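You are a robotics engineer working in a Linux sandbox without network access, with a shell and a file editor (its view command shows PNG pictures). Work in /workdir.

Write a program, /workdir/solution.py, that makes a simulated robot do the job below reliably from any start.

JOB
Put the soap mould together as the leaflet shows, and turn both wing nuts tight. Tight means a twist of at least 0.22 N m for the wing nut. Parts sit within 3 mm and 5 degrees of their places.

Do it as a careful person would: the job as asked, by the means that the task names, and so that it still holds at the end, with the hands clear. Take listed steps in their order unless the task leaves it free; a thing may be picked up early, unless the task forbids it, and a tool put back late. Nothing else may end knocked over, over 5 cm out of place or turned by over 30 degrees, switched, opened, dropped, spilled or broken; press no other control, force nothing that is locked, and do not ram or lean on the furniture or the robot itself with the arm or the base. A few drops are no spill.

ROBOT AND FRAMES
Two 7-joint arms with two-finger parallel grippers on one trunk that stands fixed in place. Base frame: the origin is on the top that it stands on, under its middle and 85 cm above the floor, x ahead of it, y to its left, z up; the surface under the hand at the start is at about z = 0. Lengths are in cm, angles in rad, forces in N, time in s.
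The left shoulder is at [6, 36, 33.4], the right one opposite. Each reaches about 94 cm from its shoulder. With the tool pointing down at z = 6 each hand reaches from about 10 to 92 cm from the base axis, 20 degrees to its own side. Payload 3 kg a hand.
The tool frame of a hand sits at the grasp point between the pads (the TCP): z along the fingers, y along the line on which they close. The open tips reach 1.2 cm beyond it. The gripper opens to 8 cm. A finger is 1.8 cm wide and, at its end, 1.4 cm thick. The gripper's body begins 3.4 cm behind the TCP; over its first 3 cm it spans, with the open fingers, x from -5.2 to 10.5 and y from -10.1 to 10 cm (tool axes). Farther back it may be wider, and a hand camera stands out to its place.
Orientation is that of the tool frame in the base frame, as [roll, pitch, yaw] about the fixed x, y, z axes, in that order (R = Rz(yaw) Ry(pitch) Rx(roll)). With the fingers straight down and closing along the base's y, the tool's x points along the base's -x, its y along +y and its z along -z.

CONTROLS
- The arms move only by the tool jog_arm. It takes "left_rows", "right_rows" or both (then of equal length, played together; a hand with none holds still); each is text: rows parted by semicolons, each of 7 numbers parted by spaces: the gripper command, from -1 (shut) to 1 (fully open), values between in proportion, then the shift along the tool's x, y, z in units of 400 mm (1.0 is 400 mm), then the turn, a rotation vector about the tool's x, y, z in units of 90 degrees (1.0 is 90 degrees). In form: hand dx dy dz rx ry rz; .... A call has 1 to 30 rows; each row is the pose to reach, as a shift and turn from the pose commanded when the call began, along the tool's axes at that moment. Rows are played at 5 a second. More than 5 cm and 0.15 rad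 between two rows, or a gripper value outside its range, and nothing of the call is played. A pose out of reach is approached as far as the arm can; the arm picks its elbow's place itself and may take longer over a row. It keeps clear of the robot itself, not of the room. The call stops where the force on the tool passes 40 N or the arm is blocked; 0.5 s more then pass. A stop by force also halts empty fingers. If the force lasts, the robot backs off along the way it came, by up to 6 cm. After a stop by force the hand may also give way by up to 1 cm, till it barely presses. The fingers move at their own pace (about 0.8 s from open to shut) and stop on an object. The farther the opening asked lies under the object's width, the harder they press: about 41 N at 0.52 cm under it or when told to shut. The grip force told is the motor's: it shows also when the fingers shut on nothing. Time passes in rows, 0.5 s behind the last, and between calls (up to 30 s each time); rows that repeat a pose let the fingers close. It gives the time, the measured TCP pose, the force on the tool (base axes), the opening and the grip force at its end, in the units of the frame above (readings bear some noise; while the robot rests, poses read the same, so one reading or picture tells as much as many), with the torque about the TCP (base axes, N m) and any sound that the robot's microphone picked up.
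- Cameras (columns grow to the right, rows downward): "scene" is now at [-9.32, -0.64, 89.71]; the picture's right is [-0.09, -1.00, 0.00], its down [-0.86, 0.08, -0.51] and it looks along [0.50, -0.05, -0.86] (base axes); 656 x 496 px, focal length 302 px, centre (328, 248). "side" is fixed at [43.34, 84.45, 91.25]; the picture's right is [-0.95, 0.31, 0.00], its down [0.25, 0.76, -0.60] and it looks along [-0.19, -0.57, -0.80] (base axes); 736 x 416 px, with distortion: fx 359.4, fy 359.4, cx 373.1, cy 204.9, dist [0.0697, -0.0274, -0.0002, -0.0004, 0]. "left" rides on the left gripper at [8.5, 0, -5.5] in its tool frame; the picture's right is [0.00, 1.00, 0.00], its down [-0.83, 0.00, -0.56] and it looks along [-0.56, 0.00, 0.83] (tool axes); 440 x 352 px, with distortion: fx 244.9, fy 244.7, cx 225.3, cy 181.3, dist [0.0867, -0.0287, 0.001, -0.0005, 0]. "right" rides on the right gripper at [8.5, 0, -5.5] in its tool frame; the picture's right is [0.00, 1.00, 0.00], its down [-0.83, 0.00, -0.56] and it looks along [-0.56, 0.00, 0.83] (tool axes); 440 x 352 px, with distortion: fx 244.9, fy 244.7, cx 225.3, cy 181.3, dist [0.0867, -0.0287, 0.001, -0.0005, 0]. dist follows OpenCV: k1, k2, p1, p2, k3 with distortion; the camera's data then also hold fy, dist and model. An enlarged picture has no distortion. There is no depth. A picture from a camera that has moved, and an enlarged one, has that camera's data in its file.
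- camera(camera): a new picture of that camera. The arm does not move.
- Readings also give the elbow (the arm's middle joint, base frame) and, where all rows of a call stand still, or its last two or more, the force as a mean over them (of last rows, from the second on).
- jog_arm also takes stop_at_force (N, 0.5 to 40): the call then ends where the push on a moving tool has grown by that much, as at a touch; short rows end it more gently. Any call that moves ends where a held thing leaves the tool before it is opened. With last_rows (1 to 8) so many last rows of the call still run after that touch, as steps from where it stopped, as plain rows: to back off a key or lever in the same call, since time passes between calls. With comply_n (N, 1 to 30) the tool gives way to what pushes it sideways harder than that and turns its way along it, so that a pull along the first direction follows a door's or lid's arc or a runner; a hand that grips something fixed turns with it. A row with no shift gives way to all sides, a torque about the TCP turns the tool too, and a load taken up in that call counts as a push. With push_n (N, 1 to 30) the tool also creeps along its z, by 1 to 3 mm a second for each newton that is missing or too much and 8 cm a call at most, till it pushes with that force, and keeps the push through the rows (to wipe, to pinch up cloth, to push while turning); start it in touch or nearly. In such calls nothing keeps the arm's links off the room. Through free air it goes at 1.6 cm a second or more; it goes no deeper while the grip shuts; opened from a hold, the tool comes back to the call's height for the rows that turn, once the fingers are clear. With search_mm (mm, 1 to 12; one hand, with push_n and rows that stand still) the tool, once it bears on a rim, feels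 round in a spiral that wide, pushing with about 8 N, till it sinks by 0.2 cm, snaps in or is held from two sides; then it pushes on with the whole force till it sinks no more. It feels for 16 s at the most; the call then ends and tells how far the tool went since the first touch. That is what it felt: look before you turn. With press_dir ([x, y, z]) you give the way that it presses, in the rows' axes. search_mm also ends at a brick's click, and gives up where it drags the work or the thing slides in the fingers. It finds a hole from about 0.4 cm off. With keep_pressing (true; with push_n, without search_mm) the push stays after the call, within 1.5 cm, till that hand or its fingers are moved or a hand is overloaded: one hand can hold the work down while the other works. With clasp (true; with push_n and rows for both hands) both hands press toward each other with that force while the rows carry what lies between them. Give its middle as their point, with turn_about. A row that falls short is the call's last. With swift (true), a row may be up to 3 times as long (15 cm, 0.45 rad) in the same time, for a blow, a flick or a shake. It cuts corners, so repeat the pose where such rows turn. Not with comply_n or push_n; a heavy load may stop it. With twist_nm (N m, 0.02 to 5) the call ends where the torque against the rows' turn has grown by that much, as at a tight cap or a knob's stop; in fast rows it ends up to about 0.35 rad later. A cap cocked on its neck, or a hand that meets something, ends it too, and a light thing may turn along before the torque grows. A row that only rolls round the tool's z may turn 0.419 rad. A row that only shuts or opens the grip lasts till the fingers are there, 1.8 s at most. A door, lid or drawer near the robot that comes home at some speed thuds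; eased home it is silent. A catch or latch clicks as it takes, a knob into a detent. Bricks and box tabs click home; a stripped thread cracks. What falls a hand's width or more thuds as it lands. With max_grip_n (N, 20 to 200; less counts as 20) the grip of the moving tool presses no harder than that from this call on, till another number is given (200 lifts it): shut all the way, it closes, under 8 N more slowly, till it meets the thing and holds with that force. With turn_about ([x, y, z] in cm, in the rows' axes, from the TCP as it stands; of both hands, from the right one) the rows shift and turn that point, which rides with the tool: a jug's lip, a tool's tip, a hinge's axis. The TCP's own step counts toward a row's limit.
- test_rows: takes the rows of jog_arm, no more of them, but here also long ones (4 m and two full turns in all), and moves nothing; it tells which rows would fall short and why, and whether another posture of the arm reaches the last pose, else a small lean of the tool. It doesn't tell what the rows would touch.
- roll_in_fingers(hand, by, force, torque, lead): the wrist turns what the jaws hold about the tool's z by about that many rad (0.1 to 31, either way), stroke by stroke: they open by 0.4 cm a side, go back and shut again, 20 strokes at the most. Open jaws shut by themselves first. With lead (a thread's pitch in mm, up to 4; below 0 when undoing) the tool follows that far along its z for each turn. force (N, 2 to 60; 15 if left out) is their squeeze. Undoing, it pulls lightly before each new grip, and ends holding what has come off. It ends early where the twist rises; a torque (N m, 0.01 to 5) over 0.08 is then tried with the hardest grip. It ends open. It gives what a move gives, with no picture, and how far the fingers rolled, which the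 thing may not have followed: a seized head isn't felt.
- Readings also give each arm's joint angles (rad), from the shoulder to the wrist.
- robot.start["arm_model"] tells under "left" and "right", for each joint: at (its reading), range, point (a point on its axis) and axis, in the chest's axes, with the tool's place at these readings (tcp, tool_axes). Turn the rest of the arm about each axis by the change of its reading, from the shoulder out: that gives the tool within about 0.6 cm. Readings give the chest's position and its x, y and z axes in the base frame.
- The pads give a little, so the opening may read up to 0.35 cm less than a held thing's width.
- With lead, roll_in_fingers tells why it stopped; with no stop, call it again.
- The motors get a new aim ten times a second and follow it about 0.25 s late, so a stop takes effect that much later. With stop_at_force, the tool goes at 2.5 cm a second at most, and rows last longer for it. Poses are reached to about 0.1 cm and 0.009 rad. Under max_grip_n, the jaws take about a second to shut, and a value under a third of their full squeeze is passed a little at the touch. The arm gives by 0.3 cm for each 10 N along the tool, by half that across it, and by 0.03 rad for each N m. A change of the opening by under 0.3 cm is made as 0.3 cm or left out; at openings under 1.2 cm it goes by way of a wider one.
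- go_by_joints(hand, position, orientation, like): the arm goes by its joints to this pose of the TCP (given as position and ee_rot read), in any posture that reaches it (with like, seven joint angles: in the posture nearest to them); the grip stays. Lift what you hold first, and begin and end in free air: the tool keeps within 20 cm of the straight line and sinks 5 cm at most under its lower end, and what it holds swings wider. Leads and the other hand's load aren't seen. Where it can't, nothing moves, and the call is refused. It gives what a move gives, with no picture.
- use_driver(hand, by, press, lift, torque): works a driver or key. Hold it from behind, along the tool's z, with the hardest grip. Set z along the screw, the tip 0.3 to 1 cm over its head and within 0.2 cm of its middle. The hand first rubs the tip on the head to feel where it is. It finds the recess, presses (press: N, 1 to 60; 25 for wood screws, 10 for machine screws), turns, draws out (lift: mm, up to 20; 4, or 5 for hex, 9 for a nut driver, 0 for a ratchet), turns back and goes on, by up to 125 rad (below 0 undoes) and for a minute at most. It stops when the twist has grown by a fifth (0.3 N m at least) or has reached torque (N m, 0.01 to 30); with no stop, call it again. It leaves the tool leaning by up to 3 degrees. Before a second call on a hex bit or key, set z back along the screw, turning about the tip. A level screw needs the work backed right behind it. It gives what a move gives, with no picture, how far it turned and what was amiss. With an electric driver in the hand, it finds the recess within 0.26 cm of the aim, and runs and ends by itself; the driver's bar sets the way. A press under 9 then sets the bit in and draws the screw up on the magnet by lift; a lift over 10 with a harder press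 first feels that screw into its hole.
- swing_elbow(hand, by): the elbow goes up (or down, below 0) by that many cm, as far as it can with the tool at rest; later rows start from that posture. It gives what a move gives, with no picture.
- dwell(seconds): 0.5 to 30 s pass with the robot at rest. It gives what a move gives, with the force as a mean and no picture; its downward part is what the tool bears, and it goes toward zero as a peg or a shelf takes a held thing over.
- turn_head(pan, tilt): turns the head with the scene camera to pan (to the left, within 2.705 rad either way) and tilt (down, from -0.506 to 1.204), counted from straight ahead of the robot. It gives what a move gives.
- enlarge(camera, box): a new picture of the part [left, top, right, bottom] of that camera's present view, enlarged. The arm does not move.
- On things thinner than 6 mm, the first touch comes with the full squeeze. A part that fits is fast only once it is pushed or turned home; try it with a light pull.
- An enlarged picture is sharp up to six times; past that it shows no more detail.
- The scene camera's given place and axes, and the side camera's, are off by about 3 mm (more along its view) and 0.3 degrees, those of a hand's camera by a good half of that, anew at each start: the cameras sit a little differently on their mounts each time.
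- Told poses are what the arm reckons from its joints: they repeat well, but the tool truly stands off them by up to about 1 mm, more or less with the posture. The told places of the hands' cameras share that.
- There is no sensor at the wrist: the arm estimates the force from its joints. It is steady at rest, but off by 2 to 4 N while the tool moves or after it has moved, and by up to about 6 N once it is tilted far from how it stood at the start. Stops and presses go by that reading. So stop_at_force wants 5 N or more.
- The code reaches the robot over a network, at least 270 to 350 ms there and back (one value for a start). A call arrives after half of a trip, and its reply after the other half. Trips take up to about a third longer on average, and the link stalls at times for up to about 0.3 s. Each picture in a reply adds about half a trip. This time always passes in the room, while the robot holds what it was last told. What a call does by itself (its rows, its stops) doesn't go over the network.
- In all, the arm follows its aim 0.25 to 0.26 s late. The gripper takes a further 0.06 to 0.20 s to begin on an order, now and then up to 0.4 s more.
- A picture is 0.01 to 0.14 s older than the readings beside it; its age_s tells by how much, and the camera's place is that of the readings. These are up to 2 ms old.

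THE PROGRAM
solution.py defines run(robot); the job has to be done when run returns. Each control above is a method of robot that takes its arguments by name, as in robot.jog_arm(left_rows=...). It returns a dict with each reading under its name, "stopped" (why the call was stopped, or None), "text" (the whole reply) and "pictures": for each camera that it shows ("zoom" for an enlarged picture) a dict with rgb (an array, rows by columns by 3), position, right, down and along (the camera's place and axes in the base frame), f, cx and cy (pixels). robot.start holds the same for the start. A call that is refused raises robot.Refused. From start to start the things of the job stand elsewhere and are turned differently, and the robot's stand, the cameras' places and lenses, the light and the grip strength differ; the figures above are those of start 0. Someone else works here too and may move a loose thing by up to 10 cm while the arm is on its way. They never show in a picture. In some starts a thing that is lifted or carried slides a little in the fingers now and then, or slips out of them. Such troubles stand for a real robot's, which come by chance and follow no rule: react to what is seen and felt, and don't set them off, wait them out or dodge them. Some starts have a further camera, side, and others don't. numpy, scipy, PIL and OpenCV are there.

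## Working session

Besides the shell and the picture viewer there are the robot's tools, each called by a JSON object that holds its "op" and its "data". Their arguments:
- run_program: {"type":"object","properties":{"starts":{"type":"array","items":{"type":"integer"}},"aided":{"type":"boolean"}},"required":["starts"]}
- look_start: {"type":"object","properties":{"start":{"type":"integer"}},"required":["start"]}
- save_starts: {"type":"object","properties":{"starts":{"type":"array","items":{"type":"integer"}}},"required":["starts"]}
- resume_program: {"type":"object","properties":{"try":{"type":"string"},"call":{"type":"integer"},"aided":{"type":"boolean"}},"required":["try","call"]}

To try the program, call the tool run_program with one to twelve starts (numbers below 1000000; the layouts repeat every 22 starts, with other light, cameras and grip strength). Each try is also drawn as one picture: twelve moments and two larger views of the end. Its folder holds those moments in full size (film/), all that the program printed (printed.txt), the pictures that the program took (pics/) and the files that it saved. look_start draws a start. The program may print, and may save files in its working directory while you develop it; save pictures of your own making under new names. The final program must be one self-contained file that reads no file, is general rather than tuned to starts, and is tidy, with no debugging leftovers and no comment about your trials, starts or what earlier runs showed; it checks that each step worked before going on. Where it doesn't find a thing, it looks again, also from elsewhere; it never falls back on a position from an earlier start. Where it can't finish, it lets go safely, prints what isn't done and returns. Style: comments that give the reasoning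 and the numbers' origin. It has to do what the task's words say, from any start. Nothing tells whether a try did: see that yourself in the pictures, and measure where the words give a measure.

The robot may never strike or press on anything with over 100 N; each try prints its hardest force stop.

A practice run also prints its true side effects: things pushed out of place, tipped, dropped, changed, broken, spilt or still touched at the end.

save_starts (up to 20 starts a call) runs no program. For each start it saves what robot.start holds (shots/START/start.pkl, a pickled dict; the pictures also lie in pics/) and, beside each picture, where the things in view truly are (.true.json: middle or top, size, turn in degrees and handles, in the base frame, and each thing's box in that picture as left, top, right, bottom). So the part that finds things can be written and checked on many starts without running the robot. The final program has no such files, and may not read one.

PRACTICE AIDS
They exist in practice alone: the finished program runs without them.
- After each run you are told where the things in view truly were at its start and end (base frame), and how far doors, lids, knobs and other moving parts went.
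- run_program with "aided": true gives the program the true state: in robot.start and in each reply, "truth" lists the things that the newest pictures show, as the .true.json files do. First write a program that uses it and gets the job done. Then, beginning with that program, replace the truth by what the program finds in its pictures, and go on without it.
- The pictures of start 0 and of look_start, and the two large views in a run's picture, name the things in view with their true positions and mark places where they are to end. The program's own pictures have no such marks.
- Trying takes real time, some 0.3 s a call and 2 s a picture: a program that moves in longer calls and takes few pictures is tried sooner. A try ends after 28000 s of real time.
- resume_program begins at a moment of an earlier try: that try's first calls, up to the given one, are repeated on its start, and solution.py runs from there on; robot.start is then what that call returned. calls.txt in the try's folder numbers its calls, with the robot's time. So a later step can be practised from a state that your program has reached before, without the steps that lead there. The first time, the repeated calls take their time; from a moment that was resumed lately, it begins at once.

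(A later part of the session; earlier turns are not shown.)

{"op": "run_program", "data": {"starts": [157,158,159,160,161,162,163,164]}}

```text
start 157: the program ran to its end; ended at 1169 s after 597 calls; force stops 0; side effects: none; picture: runs/045_start157/film.png
truly, at the start (base frame, cm): mould side middle [33.3, 28.8, 3.7], turned 0.0 degrees; mould side middle [33.3, 21.0, 3.7], turned 0.0 degrees; long divider middle [33.3, 24.9, 3.7], turned 0.0 degrees; mould end middle [35.3, -13.7, 3.4], turned 0.0 degrees; mould end middle [35.3, -17.0, 3.4], turned 0.0 degrees; cross divider middle [35.3, -19.9, 3.4], turned 0.0 degrees; cross divider middle [35.3, -22.6, 3.4], turned 0.0 degrees; cross divider middle [35.3, -25.3, 3.4], turned 0.0 degrees; clamp block middle [16.0, -10.0, 2.5], turned 177.0 degrees; clamp block middle [24.6, -4.7, 3.6], turned -75.0 degrees; wing nut middle [22.6, -25.7, 1.7], turned -26.0 degrees; wing nut middle [21.5, -14.7, 1.7], turned 23.0 degrees; sprayer pump handle middle [63.0, 7.0, 24.1], slid to 0.0 (shut 0.0, open 9.0); stain spray trigger middle [50.3, 20.3, 18.3], turned to -0.0 degrees (shut 0.0, open 18.0); sprayer trigger button middle [63.0, 1.2, 21.0], slid to -0.0 (shut 0.0, open 0.4); stain spray middle [53.5, 20.8, 11.8], turned -170.0 degrees
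truly, at the end (base frame, cm): mould side middle [30.9, 3.2, 4.6], turned 89.0 degrees; mould side middle [42.5, 3.1, 4.6], turned -91.0 degrees; long divider middle [36.7, 3.2, 4.6], turned -91.0 degrees; mould end middle [36.7, 12.0, 4.9], turned 0.0 degrees; mould end middle [36.6, -5.7, 4.9], turned -1.0 degrees; cross divider middle [36.7, 3.1, 4.9], turned -1.0 degrees; cross divider middle [36.7, 7.4, 4.9], turned 0.0 degrees; cross divider middle [36.7, -1.1, 4.9], turned 179.0 degrees; clamp block middle [36.6, -7.6, 5.4], turned -91.0 degrees; clamp block middle [36.7, 13.9, 5.4], turned 89.0 degrees; wing nut middle [36.6, -8.2, 9.1], turned -4.0 degrees; wing nut middle [36.8, 14.6, 9.1], turned 37.0 degrees; water pitcher middle [28.6, 79.0, 8.5], turned -125.0 degrees; detergent pump middle [64.0, 78.0, 22.9], slid to -0.0 (shut 0.0, open 1.3); softener pump middle [64.0, 64.0, 22.9], slid to -0.0 (shut 0.0, open 1.3); soap mould leaflet middle [47.4, 52.8, 13.3], turned -90.0 degrees
truly, parts that move: sprayer pump handle slides from 0 (shut) to 90 (open) mm: 0 at the start, 0 to 0 on the way, 0 at the end; stain spray trigger turns from 0 (shut) to 18 (open) degrees: -0 at the start, -0 to -0 on the way, -0 at the end; sprayer trigger button slides from 0 (shut) to 4 (open) mm: -0 at the start, -0 to -0 on the way, -0 at the end; shutter crank turns from 0 (shut) to 360 (open) degrees: 0 at the start, 0 to 0 on the way, 0 at the end; grater drum turns from 0 (shut) to 360 (open) degrees: 0 at the start, 0 to 0 on the way, 0 at the end; soap flaker crank turns from 0 (shut) to 360 (open) degrees: 0 at the start, 0 to 0 on the way, 0 at the end; flake drawer slides from 0 (shut) to 80 (open) mm: 0 at the start, 0 to 0 on the way, 0 at the end; softener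 pump slides from 0 (shut) to 13 (open) mm: -0 at the start, -0 to -0 on the way, -0 at the end
Setback: the wing nut is not in the fingers
Setback: the left arm was stopped on its way: stopped (left hand): the held thing left the tool; the commanded pose is now the measured one
The mould is together and both wing nuts are tight.

start 158: the program ran to its end; ended at 1106 s after 576 calls; force stops 0; side effects: none; picture: runs/045_start158/film.png
truly, at the start (base frame, cm): mould side middle [28.3, 28.8, 3.7], turned 0.0 degrees; mould side middle [28.3, 21.0, 3.7], turned 0.0 degrees; long divider middle [28.3, 24.9, 3.7], turned 0.0 degrees; mould end middle [30.3, -13.7, 3.4], turned 0.0 degrees; mould end middle [30.3, -17.0, 3.4], turned 0.0 degrees; cross divider middle [30.3, -19.9, 3.4], turned 0.0 degrees; cross divider middle [30.3, -22.6, 3.4], turned 0.0 degrees; cross divider middle [30.3, -25.3, 3.4], turned 0.0 degrees; clamp block middle [18.1, 13.2, 3.6], turned -90.0 degrees; clamp block middle [18.4, -24.6, 3.6], turned -92.0 degrees; wing nut middle [16.2, -15.3, 1.7], turned 177.0 degrees; wing nut middle [17.6, -7.1, 1.7], turned -102.0 degrees; sprayer pump handle middle [58.0, 7.0, 24.1], slid to 0.0 (shut 0.0, open 9.0); sprayer trigger button middle [58.0, 1.2, 21.0], slid to -0.0 (shut 0.0, open 0.4); shutter crank middle [65.1, -23.0, 38.4], turned to 0.0 degrees (shut 0.0, open 360.0); pressure sprayer middle [58.0, 6.3, 10.5], turned 90.0 degrees
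truly, at the end (base frame, cm): mould side middle [26.0, 3.1, 4.6], turned 90.0 degrees; mould side middle [37.6, 3.0, 4.6], turned -90.0 degrees; long divider middle [31.8, 3.1, 4.6], turned -90.0 degrees; mould end middle [31.8, 11.9, 4.9], turned 179.0 degrees; mould end middle [31.7, -5.7, 4.9], turned 0.0 degrees; cross divider middle [31.7, 3.1, 4.9], turned -1.0 degrees; cross divider middle [31.8, 7.3, 4.9], turned 179.0 degrees; cross divider middle [31.8, -1.1, 4.9], turned 179.0 degrees; clamp block middle [31.9, 13.9, 5.4], turned 90.0 degrees; clamp block middle [31.7, -7.7, 5.4], turned -90.0 degrees; wing nut middle [31.8, 14.5, 9.1], turned 0.0 degrees; wing nut middle [31.7, -8.3, 9.1], turned -83.0 degrees; detergent pump middle [59.0, 78.0, 22.9], slid to -0.0 (shut 0.0, open 1.3); softener pump middle [59.0, 64.0, 22.9], slid to -0.0 (shut 0.0, open 1.3); water pitcher middle [23.6, 79.0, 8.5], turned -125.0 degrees; hand-crank washer lid middle [47.8, 105.0, 24.0], turned to -0.0 degrees (shut 0.0, open 100.0)
truly, parts that move: sprayer pump handle slides from 0 (shut) to 90 (open) mm: 0 at the start, 0 to 0 on the way, 0 at the end; sprayer trigger button slides from 0 (shut) to 4 (open) mm: -0 at the start, -0 to -0 on the way, -0 at the end; shutter crank turns from 0 (shut) to 360 (open) degrees: 0 at the start, 0 to 0 on the way, 0 at the end; stain spray trigger turns from 0 (shut) to 18 (open) degrees: -0 at the start, -0 to -0 on the way, -0 at the end; grater drum turns from 0 (shut) to 360 (open) degrees: 0 at the start, 0 to 0 on the way, 0 at the end; soap flaker crank turns from 0 (shut) to 360 (open) degrees: 0 at the start, 0 to 0 on the way, 0 at the end; flake drawer slides from 0 (shut) to 80 (open) mm: 0 at the start, 0 to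 0 on the way, 0 at the end; softener pump slides from 0 (shut) to 13 (open) mm: -0 at the start, -0 to -0 on the way, -0 at the end
Setback: the left arm does not reach there
The mould is together and both wing nuts are tight.

start 159: the program ran to its end; ended at 1163 s after 603 calls; force stops 0; side effects: none; picture: runs/045_start159/film.png
truly, at the start (base frame, cm): mould side middle [33.3, 23.8, 3.7], turned 0.0 degrees; mould side middle [33.3, 16.0, 3.7], turned 0.0 degrees; long divider middle [33.3, 19.9, 3.7], turned 0.0 degrees; mould end middle [35.3, -18.7, 3.4], turned 0.0 degrees; mould end middle [35.3, -22.0, 3.4], turned 0.0 degrees; cross divider middle [35.3, -24.9, 3.4], turned 0.0 degrees; cross divider middle [35.3, -27.6, 3.4], turned 0.0 degrees; cross divider middle [35.3, -30.3, 3.4], turned 0.0 degrees; clamp block middle [23.1, 8.2, 3.6], turned -90.0 degrees; clamp block middle [23.1, 0.2, 3.6], turned -90.0 degrees; wing nut middle [19.0, -25.4, 0.8], turned 171.0 degrees; wing nut middle [23.9, -10.0, 1.7], turned -8.0 degrees; stain spray trigger middle [50.3, 15.3, 18.3], turned to -0.0 degrees (shut 0.0, open 18.0); sprayer pump handle middle [63.0, 2.0, 24.1], slid to 0.0 (shut 0.0, open 9.0); stain spray middle [53.5, 15.8, 11.8], turned -170.0 degrees; sprayer trigger button middle [63.0, -3.8, 21.0], slid to -0.0 (shut 0.0, open 0.4)
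truly, at the end (base frame, cm): mould side middle [30.8, -1.9, 4.6], turned 90.0 degrees; mould side middle [42.4, -2.0, 4.6], turned -90.0 degrees; long divider middle [36.6, -1.9, 4.6], turned -90.0 degrees; mould end middle [36.6, 6.9, 4.9], turned -180.0 degrees; mould end middle [36.5, -10.8, 4.9], turned 0.0 degrees; cross divider middle [36.5, -2.0, 4.9], turned 0.0 degrees; cross divider middle [36.6, 2.2, 4.9], turned 0.0 degrees; cross divider middle [36.5, -6.2, 4.9], turned 180.0 degrees; clamp block middle [36.6, 8.8, 5.4], turned 90.0 degrees; clamp block middle [36.6, -12.7, 5.4], turned -90.0 degrees; wing nut middle [36.6, -13.3, 9.1], turned 78.0 degrees; wing nut middle [36.6, 9.5, 9.1], turned -112.0 degrees; water pitcher middle [28.6, 74.0, 8.5], turned -125.0 degrees; hand-crank washer lid middle [52.8, 100.0, 24.0], turned to -0.0 degrees (shut 0.0, open 100.0); detergent pump middle [64.0, 73.0, 22.9], slid to -0.0 (shut 0.0, open 1.3); softener pump middle [64.0, 59.0, 22.9], slid to -0.0 (shut 0.0, open 1.3)
truly, parts that move: stain spray trigger turns from 0 (shut) to 18 (open) degrees: -0 at the start, -0 to -0 on the way, -0 at the end; sprayer pump handle slides from 0 (shut) to 90 (open) mm: 0 at the start, 0 to 0 on the way, 0 at the end; sprayer trigger button slides from 0 (shut) to 4 (open) mm: -0 at the start, -0 to -0 on the way, -0 at the end; grater drum turns from 0 (shut) to 360 (open) degrees: 0 at the start, 0 to 0 on the way, 0 at the end; soap flaker crank turns from 0 (shut) to 360 (open) degrees: 0 at the start, 0 to 0 on the way, 0 at the end; softener pump slides from 0 (shut) to 13 (open) mm: -0 at the start, -0 to -0 on the way, -0 at the end; hand-crank washer lid turns from 0 (shut) to 100 (open) degrees: -0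 at the start, -0 to -0 on the way, -0 at the end; detergent pump slides from 0 (shut) to 13 (open) mm: -0 at the start, -0 to -0 on the way, -0 at the end
Setback: the clamp block is not in the fingers
Setback: the left arm was stopped on its way: stopped (left hand): the held thing left the tool; the commanded pose is now the measured one
The mould is together and both wing nuts are tight.

start 160: the program ran to its end; ended at 1293 s after 644 calls; force stops 1, the hardest at 40 N; side effects: none; picture: runs/045_start160/film.png
truly, at the start (base frame, cm): mould side middle [33.3, 33.8, 3.7], turned 0.0 degrees; mould side middle [33.3, 26.0, 3.7], turned 0.0 degrees; long divider middle [33.3, 29.9, 3.7], turned 0.0 degrees; mould end middle [35.3, -8.7, 3.4], turned 0.0 degrees; mould end middle [35.3, -12.0, 3.4], turned 0.0 degrees; cross divider middle [35.3, -14.9, 3.4], turned 0.0 degrees; cross divider middle [35.3, -17.6, 3.4], turned 0.0 degrees; cross divider middle [35.3, -20.3, 3.4], turned 0.0 degrees; clamp block middle [23.1, 18.2, 3.6], turned -90.0 degrees; clamp block middle [16.2, -14.3, 1.3], turned 53.0 degrees; wing nut middle [18.9, -10.4, 0.8], turned 20.0 degrees; wing nut middle [24.9, 0.6, 1.7], turned -166.0 degrees; stain spray trigger middle [50.3, 25.3, 18.3], turned to -0.0 degrees (shut 0.0, open 18.0); sprayer pump handle middle [63.0, 12.0, 24.1], slid to 0.0 (shut 0.0, open 9.0); stain spray middle [53.5, 25.8, 11.8], turned -170.0 degrees; shutter crank middle [70.1, -18.0, 38.4], turned to 0.0 degrees (shut 0.0, open 360.0)
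truly, at the end (base frame, cm): mould side middle [30.9, 8.3, 4.6], turned 90.0 degrees; mould side middle [42.5, 8.2, 4.6], turned -90.0 degrees; long divider middle [36.7, 8.2, 4.6], turned -90.0 degrees; mould end middle [36.8, 17.1, 4.9], turned -1.0 degrees; mould end middle [36.6, -0.6, 4.9], turned 0.0 degrees; cross divider middle [36.7, 8.2, 4.9], turned 179.0 degrees; cross divider middle [36.8, 12.5, 4.9], turned 179.0 degrees; cross divider middle [36.7, 4.1, 4.9], turned 179.0 degrees; clamp block middle [36.9, 19.0, 5.4], turned 89.0 degrees; clamp block middle [36.6, -2.5, 5.4], turned -90.0 degrees; wing nut middle [36.6, -3.1, 9.1], turned 21.0 degrees; wing nut middle [36.8, 19.7, 9.1], turned 129.0 degrees; water pitcher middle [28.6, 84.0, 8.5], turned -125.0 degrees; softener pump middle [64.0, 69.0, 22.9], slid to -0.0 (shut 0.0, open 1.3); detergent pump middle [64.0, 83.0, 22.9], slid to -0.0 (shut 0.0, open 1.3); soap mould leaflet middle [47.4, 57.8, 13.3], turned -90.0 degrees
truly, parts that move: stain spray trigger turns from 0 (shut) to 18 (open) degrees: -0 at the start, -0 to -0 on the way, -0 at the end; sprayer pump handle slides from 0 (shut) to 90 (open) mm: 0 at the start, 0 to 0 on the way, 0 at the end; shutter crank turns from 0 (shut) to 360 (open) degrees: 0 at the start, 0 to 0 on the way, 0 at the end; soap flaker crank turns from 0 (shut) to 360 (open) degrees: 0 at the start, 0 to 0 on the way, 0 at the end; flake drawer slides from 0 (shut) to 80 (open) mm: 0 at the start, 0 to 0 on the way, 0 at the end; softener pump slides from 0 (shut) to 13 (open) mm: -0 at the start, -0 to -0 on the way, -0 at the end; detergent pump slides from 0 (shut) to 13 (open) mm: -0 at the start, -0 to -0 on the way, -0 at the end
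Setback: the clamp block is not in the fingers
Setback: the wing nut is no longer where it was
Setback: the left arm was stopped on its way: stopped (left hand): the held thing left the tool; the commanded pose is now the measured one
The mould is together and both wing nuts are tight.

start 161: the program ran to its end; ended at 1100 s after 578 calls; force stops 0; side effects: none; picture: runs/045_start161/film.png
truly, at the start (base frame, cm): mould side middle [33.3, 23.8, 3.7], turned 0.0 degrees; mould side middle [33.3, 16.0, 3.7], turned 0.0 degrees; long divider middle [33.3, 19.9, 3.7], turned 0.0 degrees; mould end middle [35.3, -18.7, 3.4], turned 0.0 degrees; mould end middle [24.5, -29.7, 3.1], turned 94.0 degrees; cross divider middle [35.3, -24.9, 3.4], turned 0.0 degrees; cross divider middle [35.3, -27.6, 3.4], turned 0.0 degrees; cross divider middle [35.3, -30.3, 3.4], turned 0.0 degrees; clamp block middle [23.1, 8.2, 3.6], turned -90.0 degrees; clamp block middle [16.5, -24.8, 1.3], turned 100.0 degrees; wing nut middle [23.1, -8.0, 2.0], turned -90.0 degrees; wing nut middle [24.2, -17.2, 1.7], turned -136.0 degrees; sprayer pump handle middle [63.0, 2.0, 24.1], slid to 0.0 (shut 0.0, open 9.0); sprayer trigger button middle [63.0, -3.8, 21.0], slid to -0.0 (shut 0.0, open 0.4); stain spray trigger middle [50.3, 15.3, 18.3], turned to -0.0 degrees (shut 0.0, open 18.0); grater drum middle [38.0, -43.0, 13.5], turned to 0.0 degrees (shut 0.0, open 360.0)
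truly, at the end (base frame, cm): mould side middle [30.9, -1.8, 4.6], turned 89.0 degrees; mould side middle [42.5, -1.9, 4.6], turned -91.0 degrees; long divider middle [36.7, -1.9, 4.6], turned -91.0 degrees; mould end middle [36.8, 7.0, 4.9], turned 180.0 degrees; mould end middle [36.6, -10.7, 4.9], turned 180.0 degrees; cross divider middle [36.7, -1.9, 4.9], turned -1.0 degrees; cross divider middle [36.8, 2.3, 4.9], turned 0.0 degrees; cross divider middle [36.6, -6.1, 4.9], turned 179.0 degrees; clamp block middle [36.8, 8.9, 5.4], turned 90.0 degrees; clamp block middle [36.6, -12.6, 5.4], turned -91.0 degrees; wing nut middle [36.8, 9.6, 9.1], turned -72.0 degrees; wing nut middle [36.6, -13.2, 9.1], turned -112.0 degrees; water pitcher middle [28.6, 74.0, 8.5], turned -125.0 degrees; hand-crank washer lid middle [52.8, 100.0, 24.0], turned to -0.0 degrees (shut 0.0, open 100.0); detergent pump middle [64.0, 73.0, 22.9], slid to -0.0 (shut 0.0, open 1.3); softener pump middle [64.0, 59.0, 22.9], slid to -0.0 (shut 0.0, open 1.3)
truly, parts that move: sprayer pump handle slides from 0 (shut) to 90 (open) mm: 0 at the start, 0 to 0 on the way, 0 at the end; sprayer trigger button slides from 0 (shut) to 4 (open) mm: -0 at the start, -0 to -0 on the way, -0 at the end; stain spray trigger turns from 0 (shut) to 18 (open) degrees: -0 at the start, -0 to -0 on the way, -0 at the end; grater drum turns from 0 (shut) to 360 (open) degrees: 0 at the start, 0 to 0 on the way, 0 at the end; soap flaker crank turns from 0 (shut) to 360 (open) degrees: 0 at the start, 0 to 0 on the way, 0 at the end; flake drawer slides from 0 (shut) to 80 (open) mm: 0 at the start, 0 to 0 on the way, 0 at the end; softener pump slides from 0 (shut) to 13 (open) mm: -0 at the start, -0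 to -0 on the way, -0 at the end; hand-crank washer lid turns from 0 (shut) to 100 (open) degrees: -0 at the start, -0 to -0 on the way, -0 at the end
Setback: the wing nut is no longer where it was
The mould is together and both wing nuts are tight.

start 162: the program ran to its end; ended at 911 s after 491 calls; force stops 0; side effects: none; picture: runs/045_start162/film.png
truly, at the start (base frame, cm): mould side middle [33.3, 28.8, 3.7], turned 0.0 degrees; mould side middle [33.3, 21.0, 3.7], turned 0.0 degrees; long divider middle [33.3, 24.9, 3.7], turned 0.0 degrees; mould end middle [35.3, -13.7, 3.4], turned 0.0 degrees; mould end middle [35.3, -17.0, 3.4], turned 0.0 degrees; cross divider middle [35.3, -19.9, 3.4], turned 0.0 degrees; cross divider middle [35.3, -22.6, 3.4], turned 0.0 degrees; cross divider middle [35.3, -25.3, 3.4], turned 0.0 degrees; clamp block middle [20.7, -16.9, 3.6], turned 175.0 degrees; clamp block middle [23.1, 5.1, 3.6], turned -90.0 degrees; wing nut middle [23.1, -3.0, 2.0], turned -90.0 degrees; wing nut middle [22.0, -25.1, 1.7], turned 78.0 degrees; stain spray trigger middle [50.3, 20.3, 18.3], turned to -0.0 degrees (shut 0.0, open 18.0); sprayer pump handle middle [63.0, 7.0, 24.1], slid to 0.0 (shut 0.0, open 9.0); stain spray middle [53.5, 20.8, 11.8], turned -170.0 degrees; shutter crank middle [70.1, -23.0, 38.4], turned to 0.0 degrees (shut 0.0, open 360.0)
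truly, at the end (base frame, cm): mould side middle [30.9, 3.2, 4.6], turned 90.0 degrees; mould side middle [42.5, 3.1, 4.6], turned -91.0 degrees; long divider middle [36.7, 3.1, 4.6], turned -90.0 degrees; mould end middle [36.8, 12.0, 4.9], turned -1.0 degrees; mould end middle [36.6, -5.7, 4.9], turned -1.0 degrees; cross divider middle [36.7, 3.1, 4.9], turned -1.0 degrees; cross divider middle [36.8, 7.3, 4.9], turned -1.0 degrees; cross divider middle [36.7, -1.1, 4.9], turned 179.0 degrees; clamp block middle [36.8, 13.9, 5.4], turned 90.0 degrees; clamp block middle [36.7, -7.6, 5.4], turned -91.0 degrees; wing nut middle [36.8, 14.6, 9.1], turned 38.0 degrees; wing nut middle [36.6, -8.2, 9.1], turned 17.0 degrees; water pitcher middle [28.6, 79.0, 8.5], turned -125.0 degrees; detergent pump middle [64.1, 78.0, 22.9], slid to -0.0 (shut 0.0, open 1.3); softener pump middle [64.0, 64.0, 22.9], slid to -0.0 (shut 0.0, open 1.3); hand-crank washer lid middle [52.8, 105.0, 24.0], turned to -0.0 degrees (shut 0.0, open 100.0)
truly, parts that move: stain spray trigger turns from 0 (shut) to 18 (open) degrees: -0 at the start, -0 to -0 on the way, -0 at the end; sprayer pump handle slides from 0 (shut) to 90 (open) mm: 0 at the start, 0 to 0 on the way, 0 at the end; shutter crank turns from 0 (shut) to 360 (open) degrees: 0 at the start, 0 to 0 on the way, 0 at the end; sprayer trigger button slides from 0 (shut) to 4 (open) mm: -0 at the start, -0 to -0 on the way, -0 at the end; soap flaker crank turns from 0 (shut) to 360 (open) degrees: 0 at the start, 0 to 0 on the way, 0 at the end; grater drum turns from 0 (shut) to 360 (open) degrees: 0 at the start, 0 to 0 on the way, 0 at the end; flake drawer slides from 0 (shut) to 80 (open) mm: 0 at the start, 0 to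 0 on the way, 0 at the end; softener pump slides from 0 (shut) to 13 (open) mm: -0 at the start, -0 to -0 on the way, -0 at the end
The mould is together and both wing nuts are tight.

start 163: the program ran to its end; ended at 1132 s after 570 calls; force stops 0; side effects: none; picture: runs/045_start163/film.png
truly, at the start (base frame, cm): mould side middle [33.3, 23.8, 3.7], turned 0.0 degrees; mould side middle [33.3, 16.0, 3.7], turned 0.0 degrees; long divider middle [33.3, 19.9, 3.7], turned 0.0 degrees; mould end middle [29.6, -18.6, 3.3], turned 179.0 degrees; mould end middle [35.3, -22.0, 3.4], turned 0.0 degrees; cross divider middle [35.3, -24.9, 3.4], turned 0.0 degrees; cross divider middle [35.3, -27.6, 3.4], turned 0.0 degrees; cross divider middle [35.3, -30.3, 3.4], turned 0.0 degrees; clamp block middle [23.1, 8.1, 3.6], turned -90.0 degrees; clamp block middle [23.1, 0.1, 3.6], turned -90.0 degrees; wing nut middle [19.3, -14.3, 1.0], turned 84.0 degrees; wing nut middle [21.5, -29.5, 1.7], turned -59.0 degrees; stain spray trigger middle [50.3, 15.3, 18.3], turned to -0.0 degrees (shut 0.0, open 18.0); sprayer pump handle middle [63.0, 2.0, 24.1], slid to 0.0 (shut 0.0, open 9.0); stain spray middle [53.5, 15.8, 11.8], turned -170.0 degrees; sprayer trigger button middle [63.0, -3.8, 21.0], slid to -0.0 (shut 0.0, open 0.4)
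truly, at the end (base frame, cm): mould side middle [31.0, -1.8, 4.6], turned 90.0 degrees; mould side middle [42.6, -1.9, 4.6], turned -90.0 degrees; long divider middle [36.7, -1.9, 4.6], turned -90.0 degrees; mould end middle [36.9, 6.9, 4.9], turned -1.0 degrees; mould end middle [36.7, -10.7, 4.9], turned -1.0 degrees; cross divider middle [36.8, -1.9, 4.9], turned -1.0 degrees; cross divider middle [36.8, 2.3, 4.9], turned 0.0 degrees; cross divider middle [36.8, -6.1, 4.9], turned 179.0 degrees; clamp block middle [36.8, 8.9, 5.4], turned 89.0 degrees; clamp block middle [36.6, -12.6, 5.4], turned -91.0 degrees; wing nut middle [36.8, 9.5, 9.1], turned 56.0 degrees; wing nut middle [36.7, -13.3, 9.1], turned -141.0 degrees; water pitcher middle [28.6, 74.0, 8.5], turned -125.0 degrees; hand-crank washer lid middle [52.8, 100.0, 24.0], turned to -0.0 degrees (shut 0.0, open 100.0); detergent pump middle [64.0, 73.0, 22.9], slid to -0.0 (shut 0.0, open 1.3); softener pump middle [64.0, 59.0, 22.9], slid to -0.0 (shut 0.0, open 1.3)
truly, parts that move: stain spray trigger turns from 0 (shut) to 18 (open) degrees: -0 at the start, -0 to -0 on the way, -0 at the end; sprayer pump handle slides from 0 (shut) to 90 (open) mm: 0 at the start, 0 to 0 on the way, 0 at the end; sprayer trigger button slides from 0 (shut) to 4 (open) mm: -0 at the start, -0 to -0 on the way, -0 at the end; soap flaker crank turns from 0 (shut) to 360 (open) degrees: 0 at the start, 0 to 0 on the way, 0 at the end; flake drawer slides from 0 (shut) to 80 (open) mm: 0 at the start, 0 to 0 on the way, 0 at the end; softener pump slides from 0 (shut) to 13 (open) mm: -0 at the start, -0 to -0 on the way, -0 at the end; hand-crank washer lid turns from 0 (shut) to 100 (open) degrees: -0 at the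 start, -0 to -0 on the way, -0 at the end; detergent pump slides from 0 (shut) to 13 (open) mm: -0 at the start, -0 to -0 on the way, -0 at the end
Setback: the left arm was stopped on its way: stopped (left hand): the held thing left the tool; the commanded pose is now the measured one
The mould is together and both wing nuts are tight.

start 164: the program ran to its end; ended at 980 s after 493 calls; force stops 0; side effects: none; picture: runs/045_start164/film.png
truly, at the start (base frame, cm): mould side middle [33.3, 23.8, 3.7], turned 0.0 degrees; mould side middle [33.3, 16.0, 3.7], turned 0.0 degrees; long divider middle [33.3, 19.9, 3.7], turned 0.0 degrees; mould end middle [35.3, -18.7, 3.4], turned 0.0 degrees; mould end middle [35.3, -22.0, 3.4], turned 0.0 degrees; cross divider middle [35.3, -24.9, 3.4], turned 0.0 degrees; cross divider middle [35.3, -27.6, 3.4], turned 0.0 degrees; cross divider middle [35.3, -30.3, 3.4], turned 0.0 degrees; clamp block middle [23.1, 8.2, 3.6], turned -90.0 degrees; clamp block middle [19.8, -24.4, 3.6], turned 43.0 degrees; wing nut middle [23.1, -8.0, 2.0], turned -90.0 degrees; wing nut middle [20.4, -15.2, 1.7], turned 28.0 degrees; sprayer pump handle middle [63.0, 2.0, 24.1], slid to 0.0 (shut 0.0, open 9.0); stain spray trigger middle [50.3, 15.3, 18.3], turned to -0.0 degrees (shut 0.0, open 18.0); sprayer trigger button middle [63.0, -3.8, 21.0], slid to -0.0 (shut 0.0, open 0.4); stain spray middle [53.5, 15.8, 11.8], turned -170.0 degrees
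truly, at the end (base frame, cm): mould side middle [30.9, -1.7, 4.6], turned 90.0 degrees; mould side middle [42.5, -1.7, 4.6], turned -90.0 degrees; long divider middle [36.7, -1.7, 4.6], turned -90.0 degrees; mould end middle [36.6, 7.1, 4.9], turned 180.0 degrees; mould end middle [36.6, -10.5, 4.9], turned 0.0 degrees; cross divider middle [36.7, -1.7, 4.9], turned 0.0 degrees; cross divider middle [36.6, 2.5, 4.9], turned 0.0 degrees; cross divider middle [36.7, -5.9, 4.9], turned 180.0 degrees; clamp block middle [36.7, -12.4, 5.4], turned -91.0 degrees; clamp block middle [36.7, 9.1, 5.4], turned 90.0 degrees; wing nut middle [36.7, 9.7, 9.1], turned -76.0 degrees; wing nut middle [36.6, -13.1, 9.1], turned -162.0 degrees; water pitcher middle [28.6, 74.0, 8.5], turned -125.0 degrees; hand-crank washer lid middle [52.8, 100.0, 24.0], turned to -0.0 degrees (shut 0.0, open 100.0); detergent pump middle [64.0, 73.0, 22.9], slid to -0.0 (shut 0.0, open 1.3); softener pump middle [64.0, 59.0, 22.9], slid to -0.0 (shut 0.0, open 1.3)
truly, parts that move: sprayer pump handle slides from 0 (shut) to 90 (open) mm: 0 at the start, 0 to 0 on the way, 0 at the end; stain spray trigger turns from 0 (shut) to 18 (open) degrees: -0 at the start, -0 to -0 on the way, -0 at the end; sprayer trigger button slides from 0 (shut) to 4 (open) mm: -0 at the start, -0 to -0 on the way, -0 at the end; grater drum turns from 0 (shut) to 360 (open) degrees: 0 at the start, 0 to 0 on the way, 0 at the end; soap flaker crank turns from 0 (shut) to 360 (open) degrees: 0 at the start, 0 to 0 on the way, 0 at the end; softener pump slides from 0 (shut) to 13 (open) mm: -0 at the start, -0 to -0 on the way, -0 at the end; hand-crank washer lid turns from 0 (shut) to 100 (open) degrees: -0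 at the start, -0 to -0 on the way, -0 at the end; detergent pump slides from 0 (shut) to 13 (open) mm: -0 at the start, -0 to -0 on the way, -0 at the end
The mould is together and both wing nuts are tight.
```

```bash
cd /workdir && cmp solution.py dev/lib.py && cp solution.py dev/solution_045.py && md5sum solution.py && ls runs/045_start160 runs/045_start160/film
```

```text
362d7aac1a9a0393b39f37d03ba00a3d  solution.py
runs/045_start160:
calls.txt
film
film.png
pics
printed.txt
solution.py

runs/045_start160/film:
00_0s.png
01_47s.png
02_98s.png
03_139s.png
04_208s.png
05_289s.png
06_442s.png
07_616s.png
08_794s.png
09_928s.png
10_1143s.png
11_1293s.png
```

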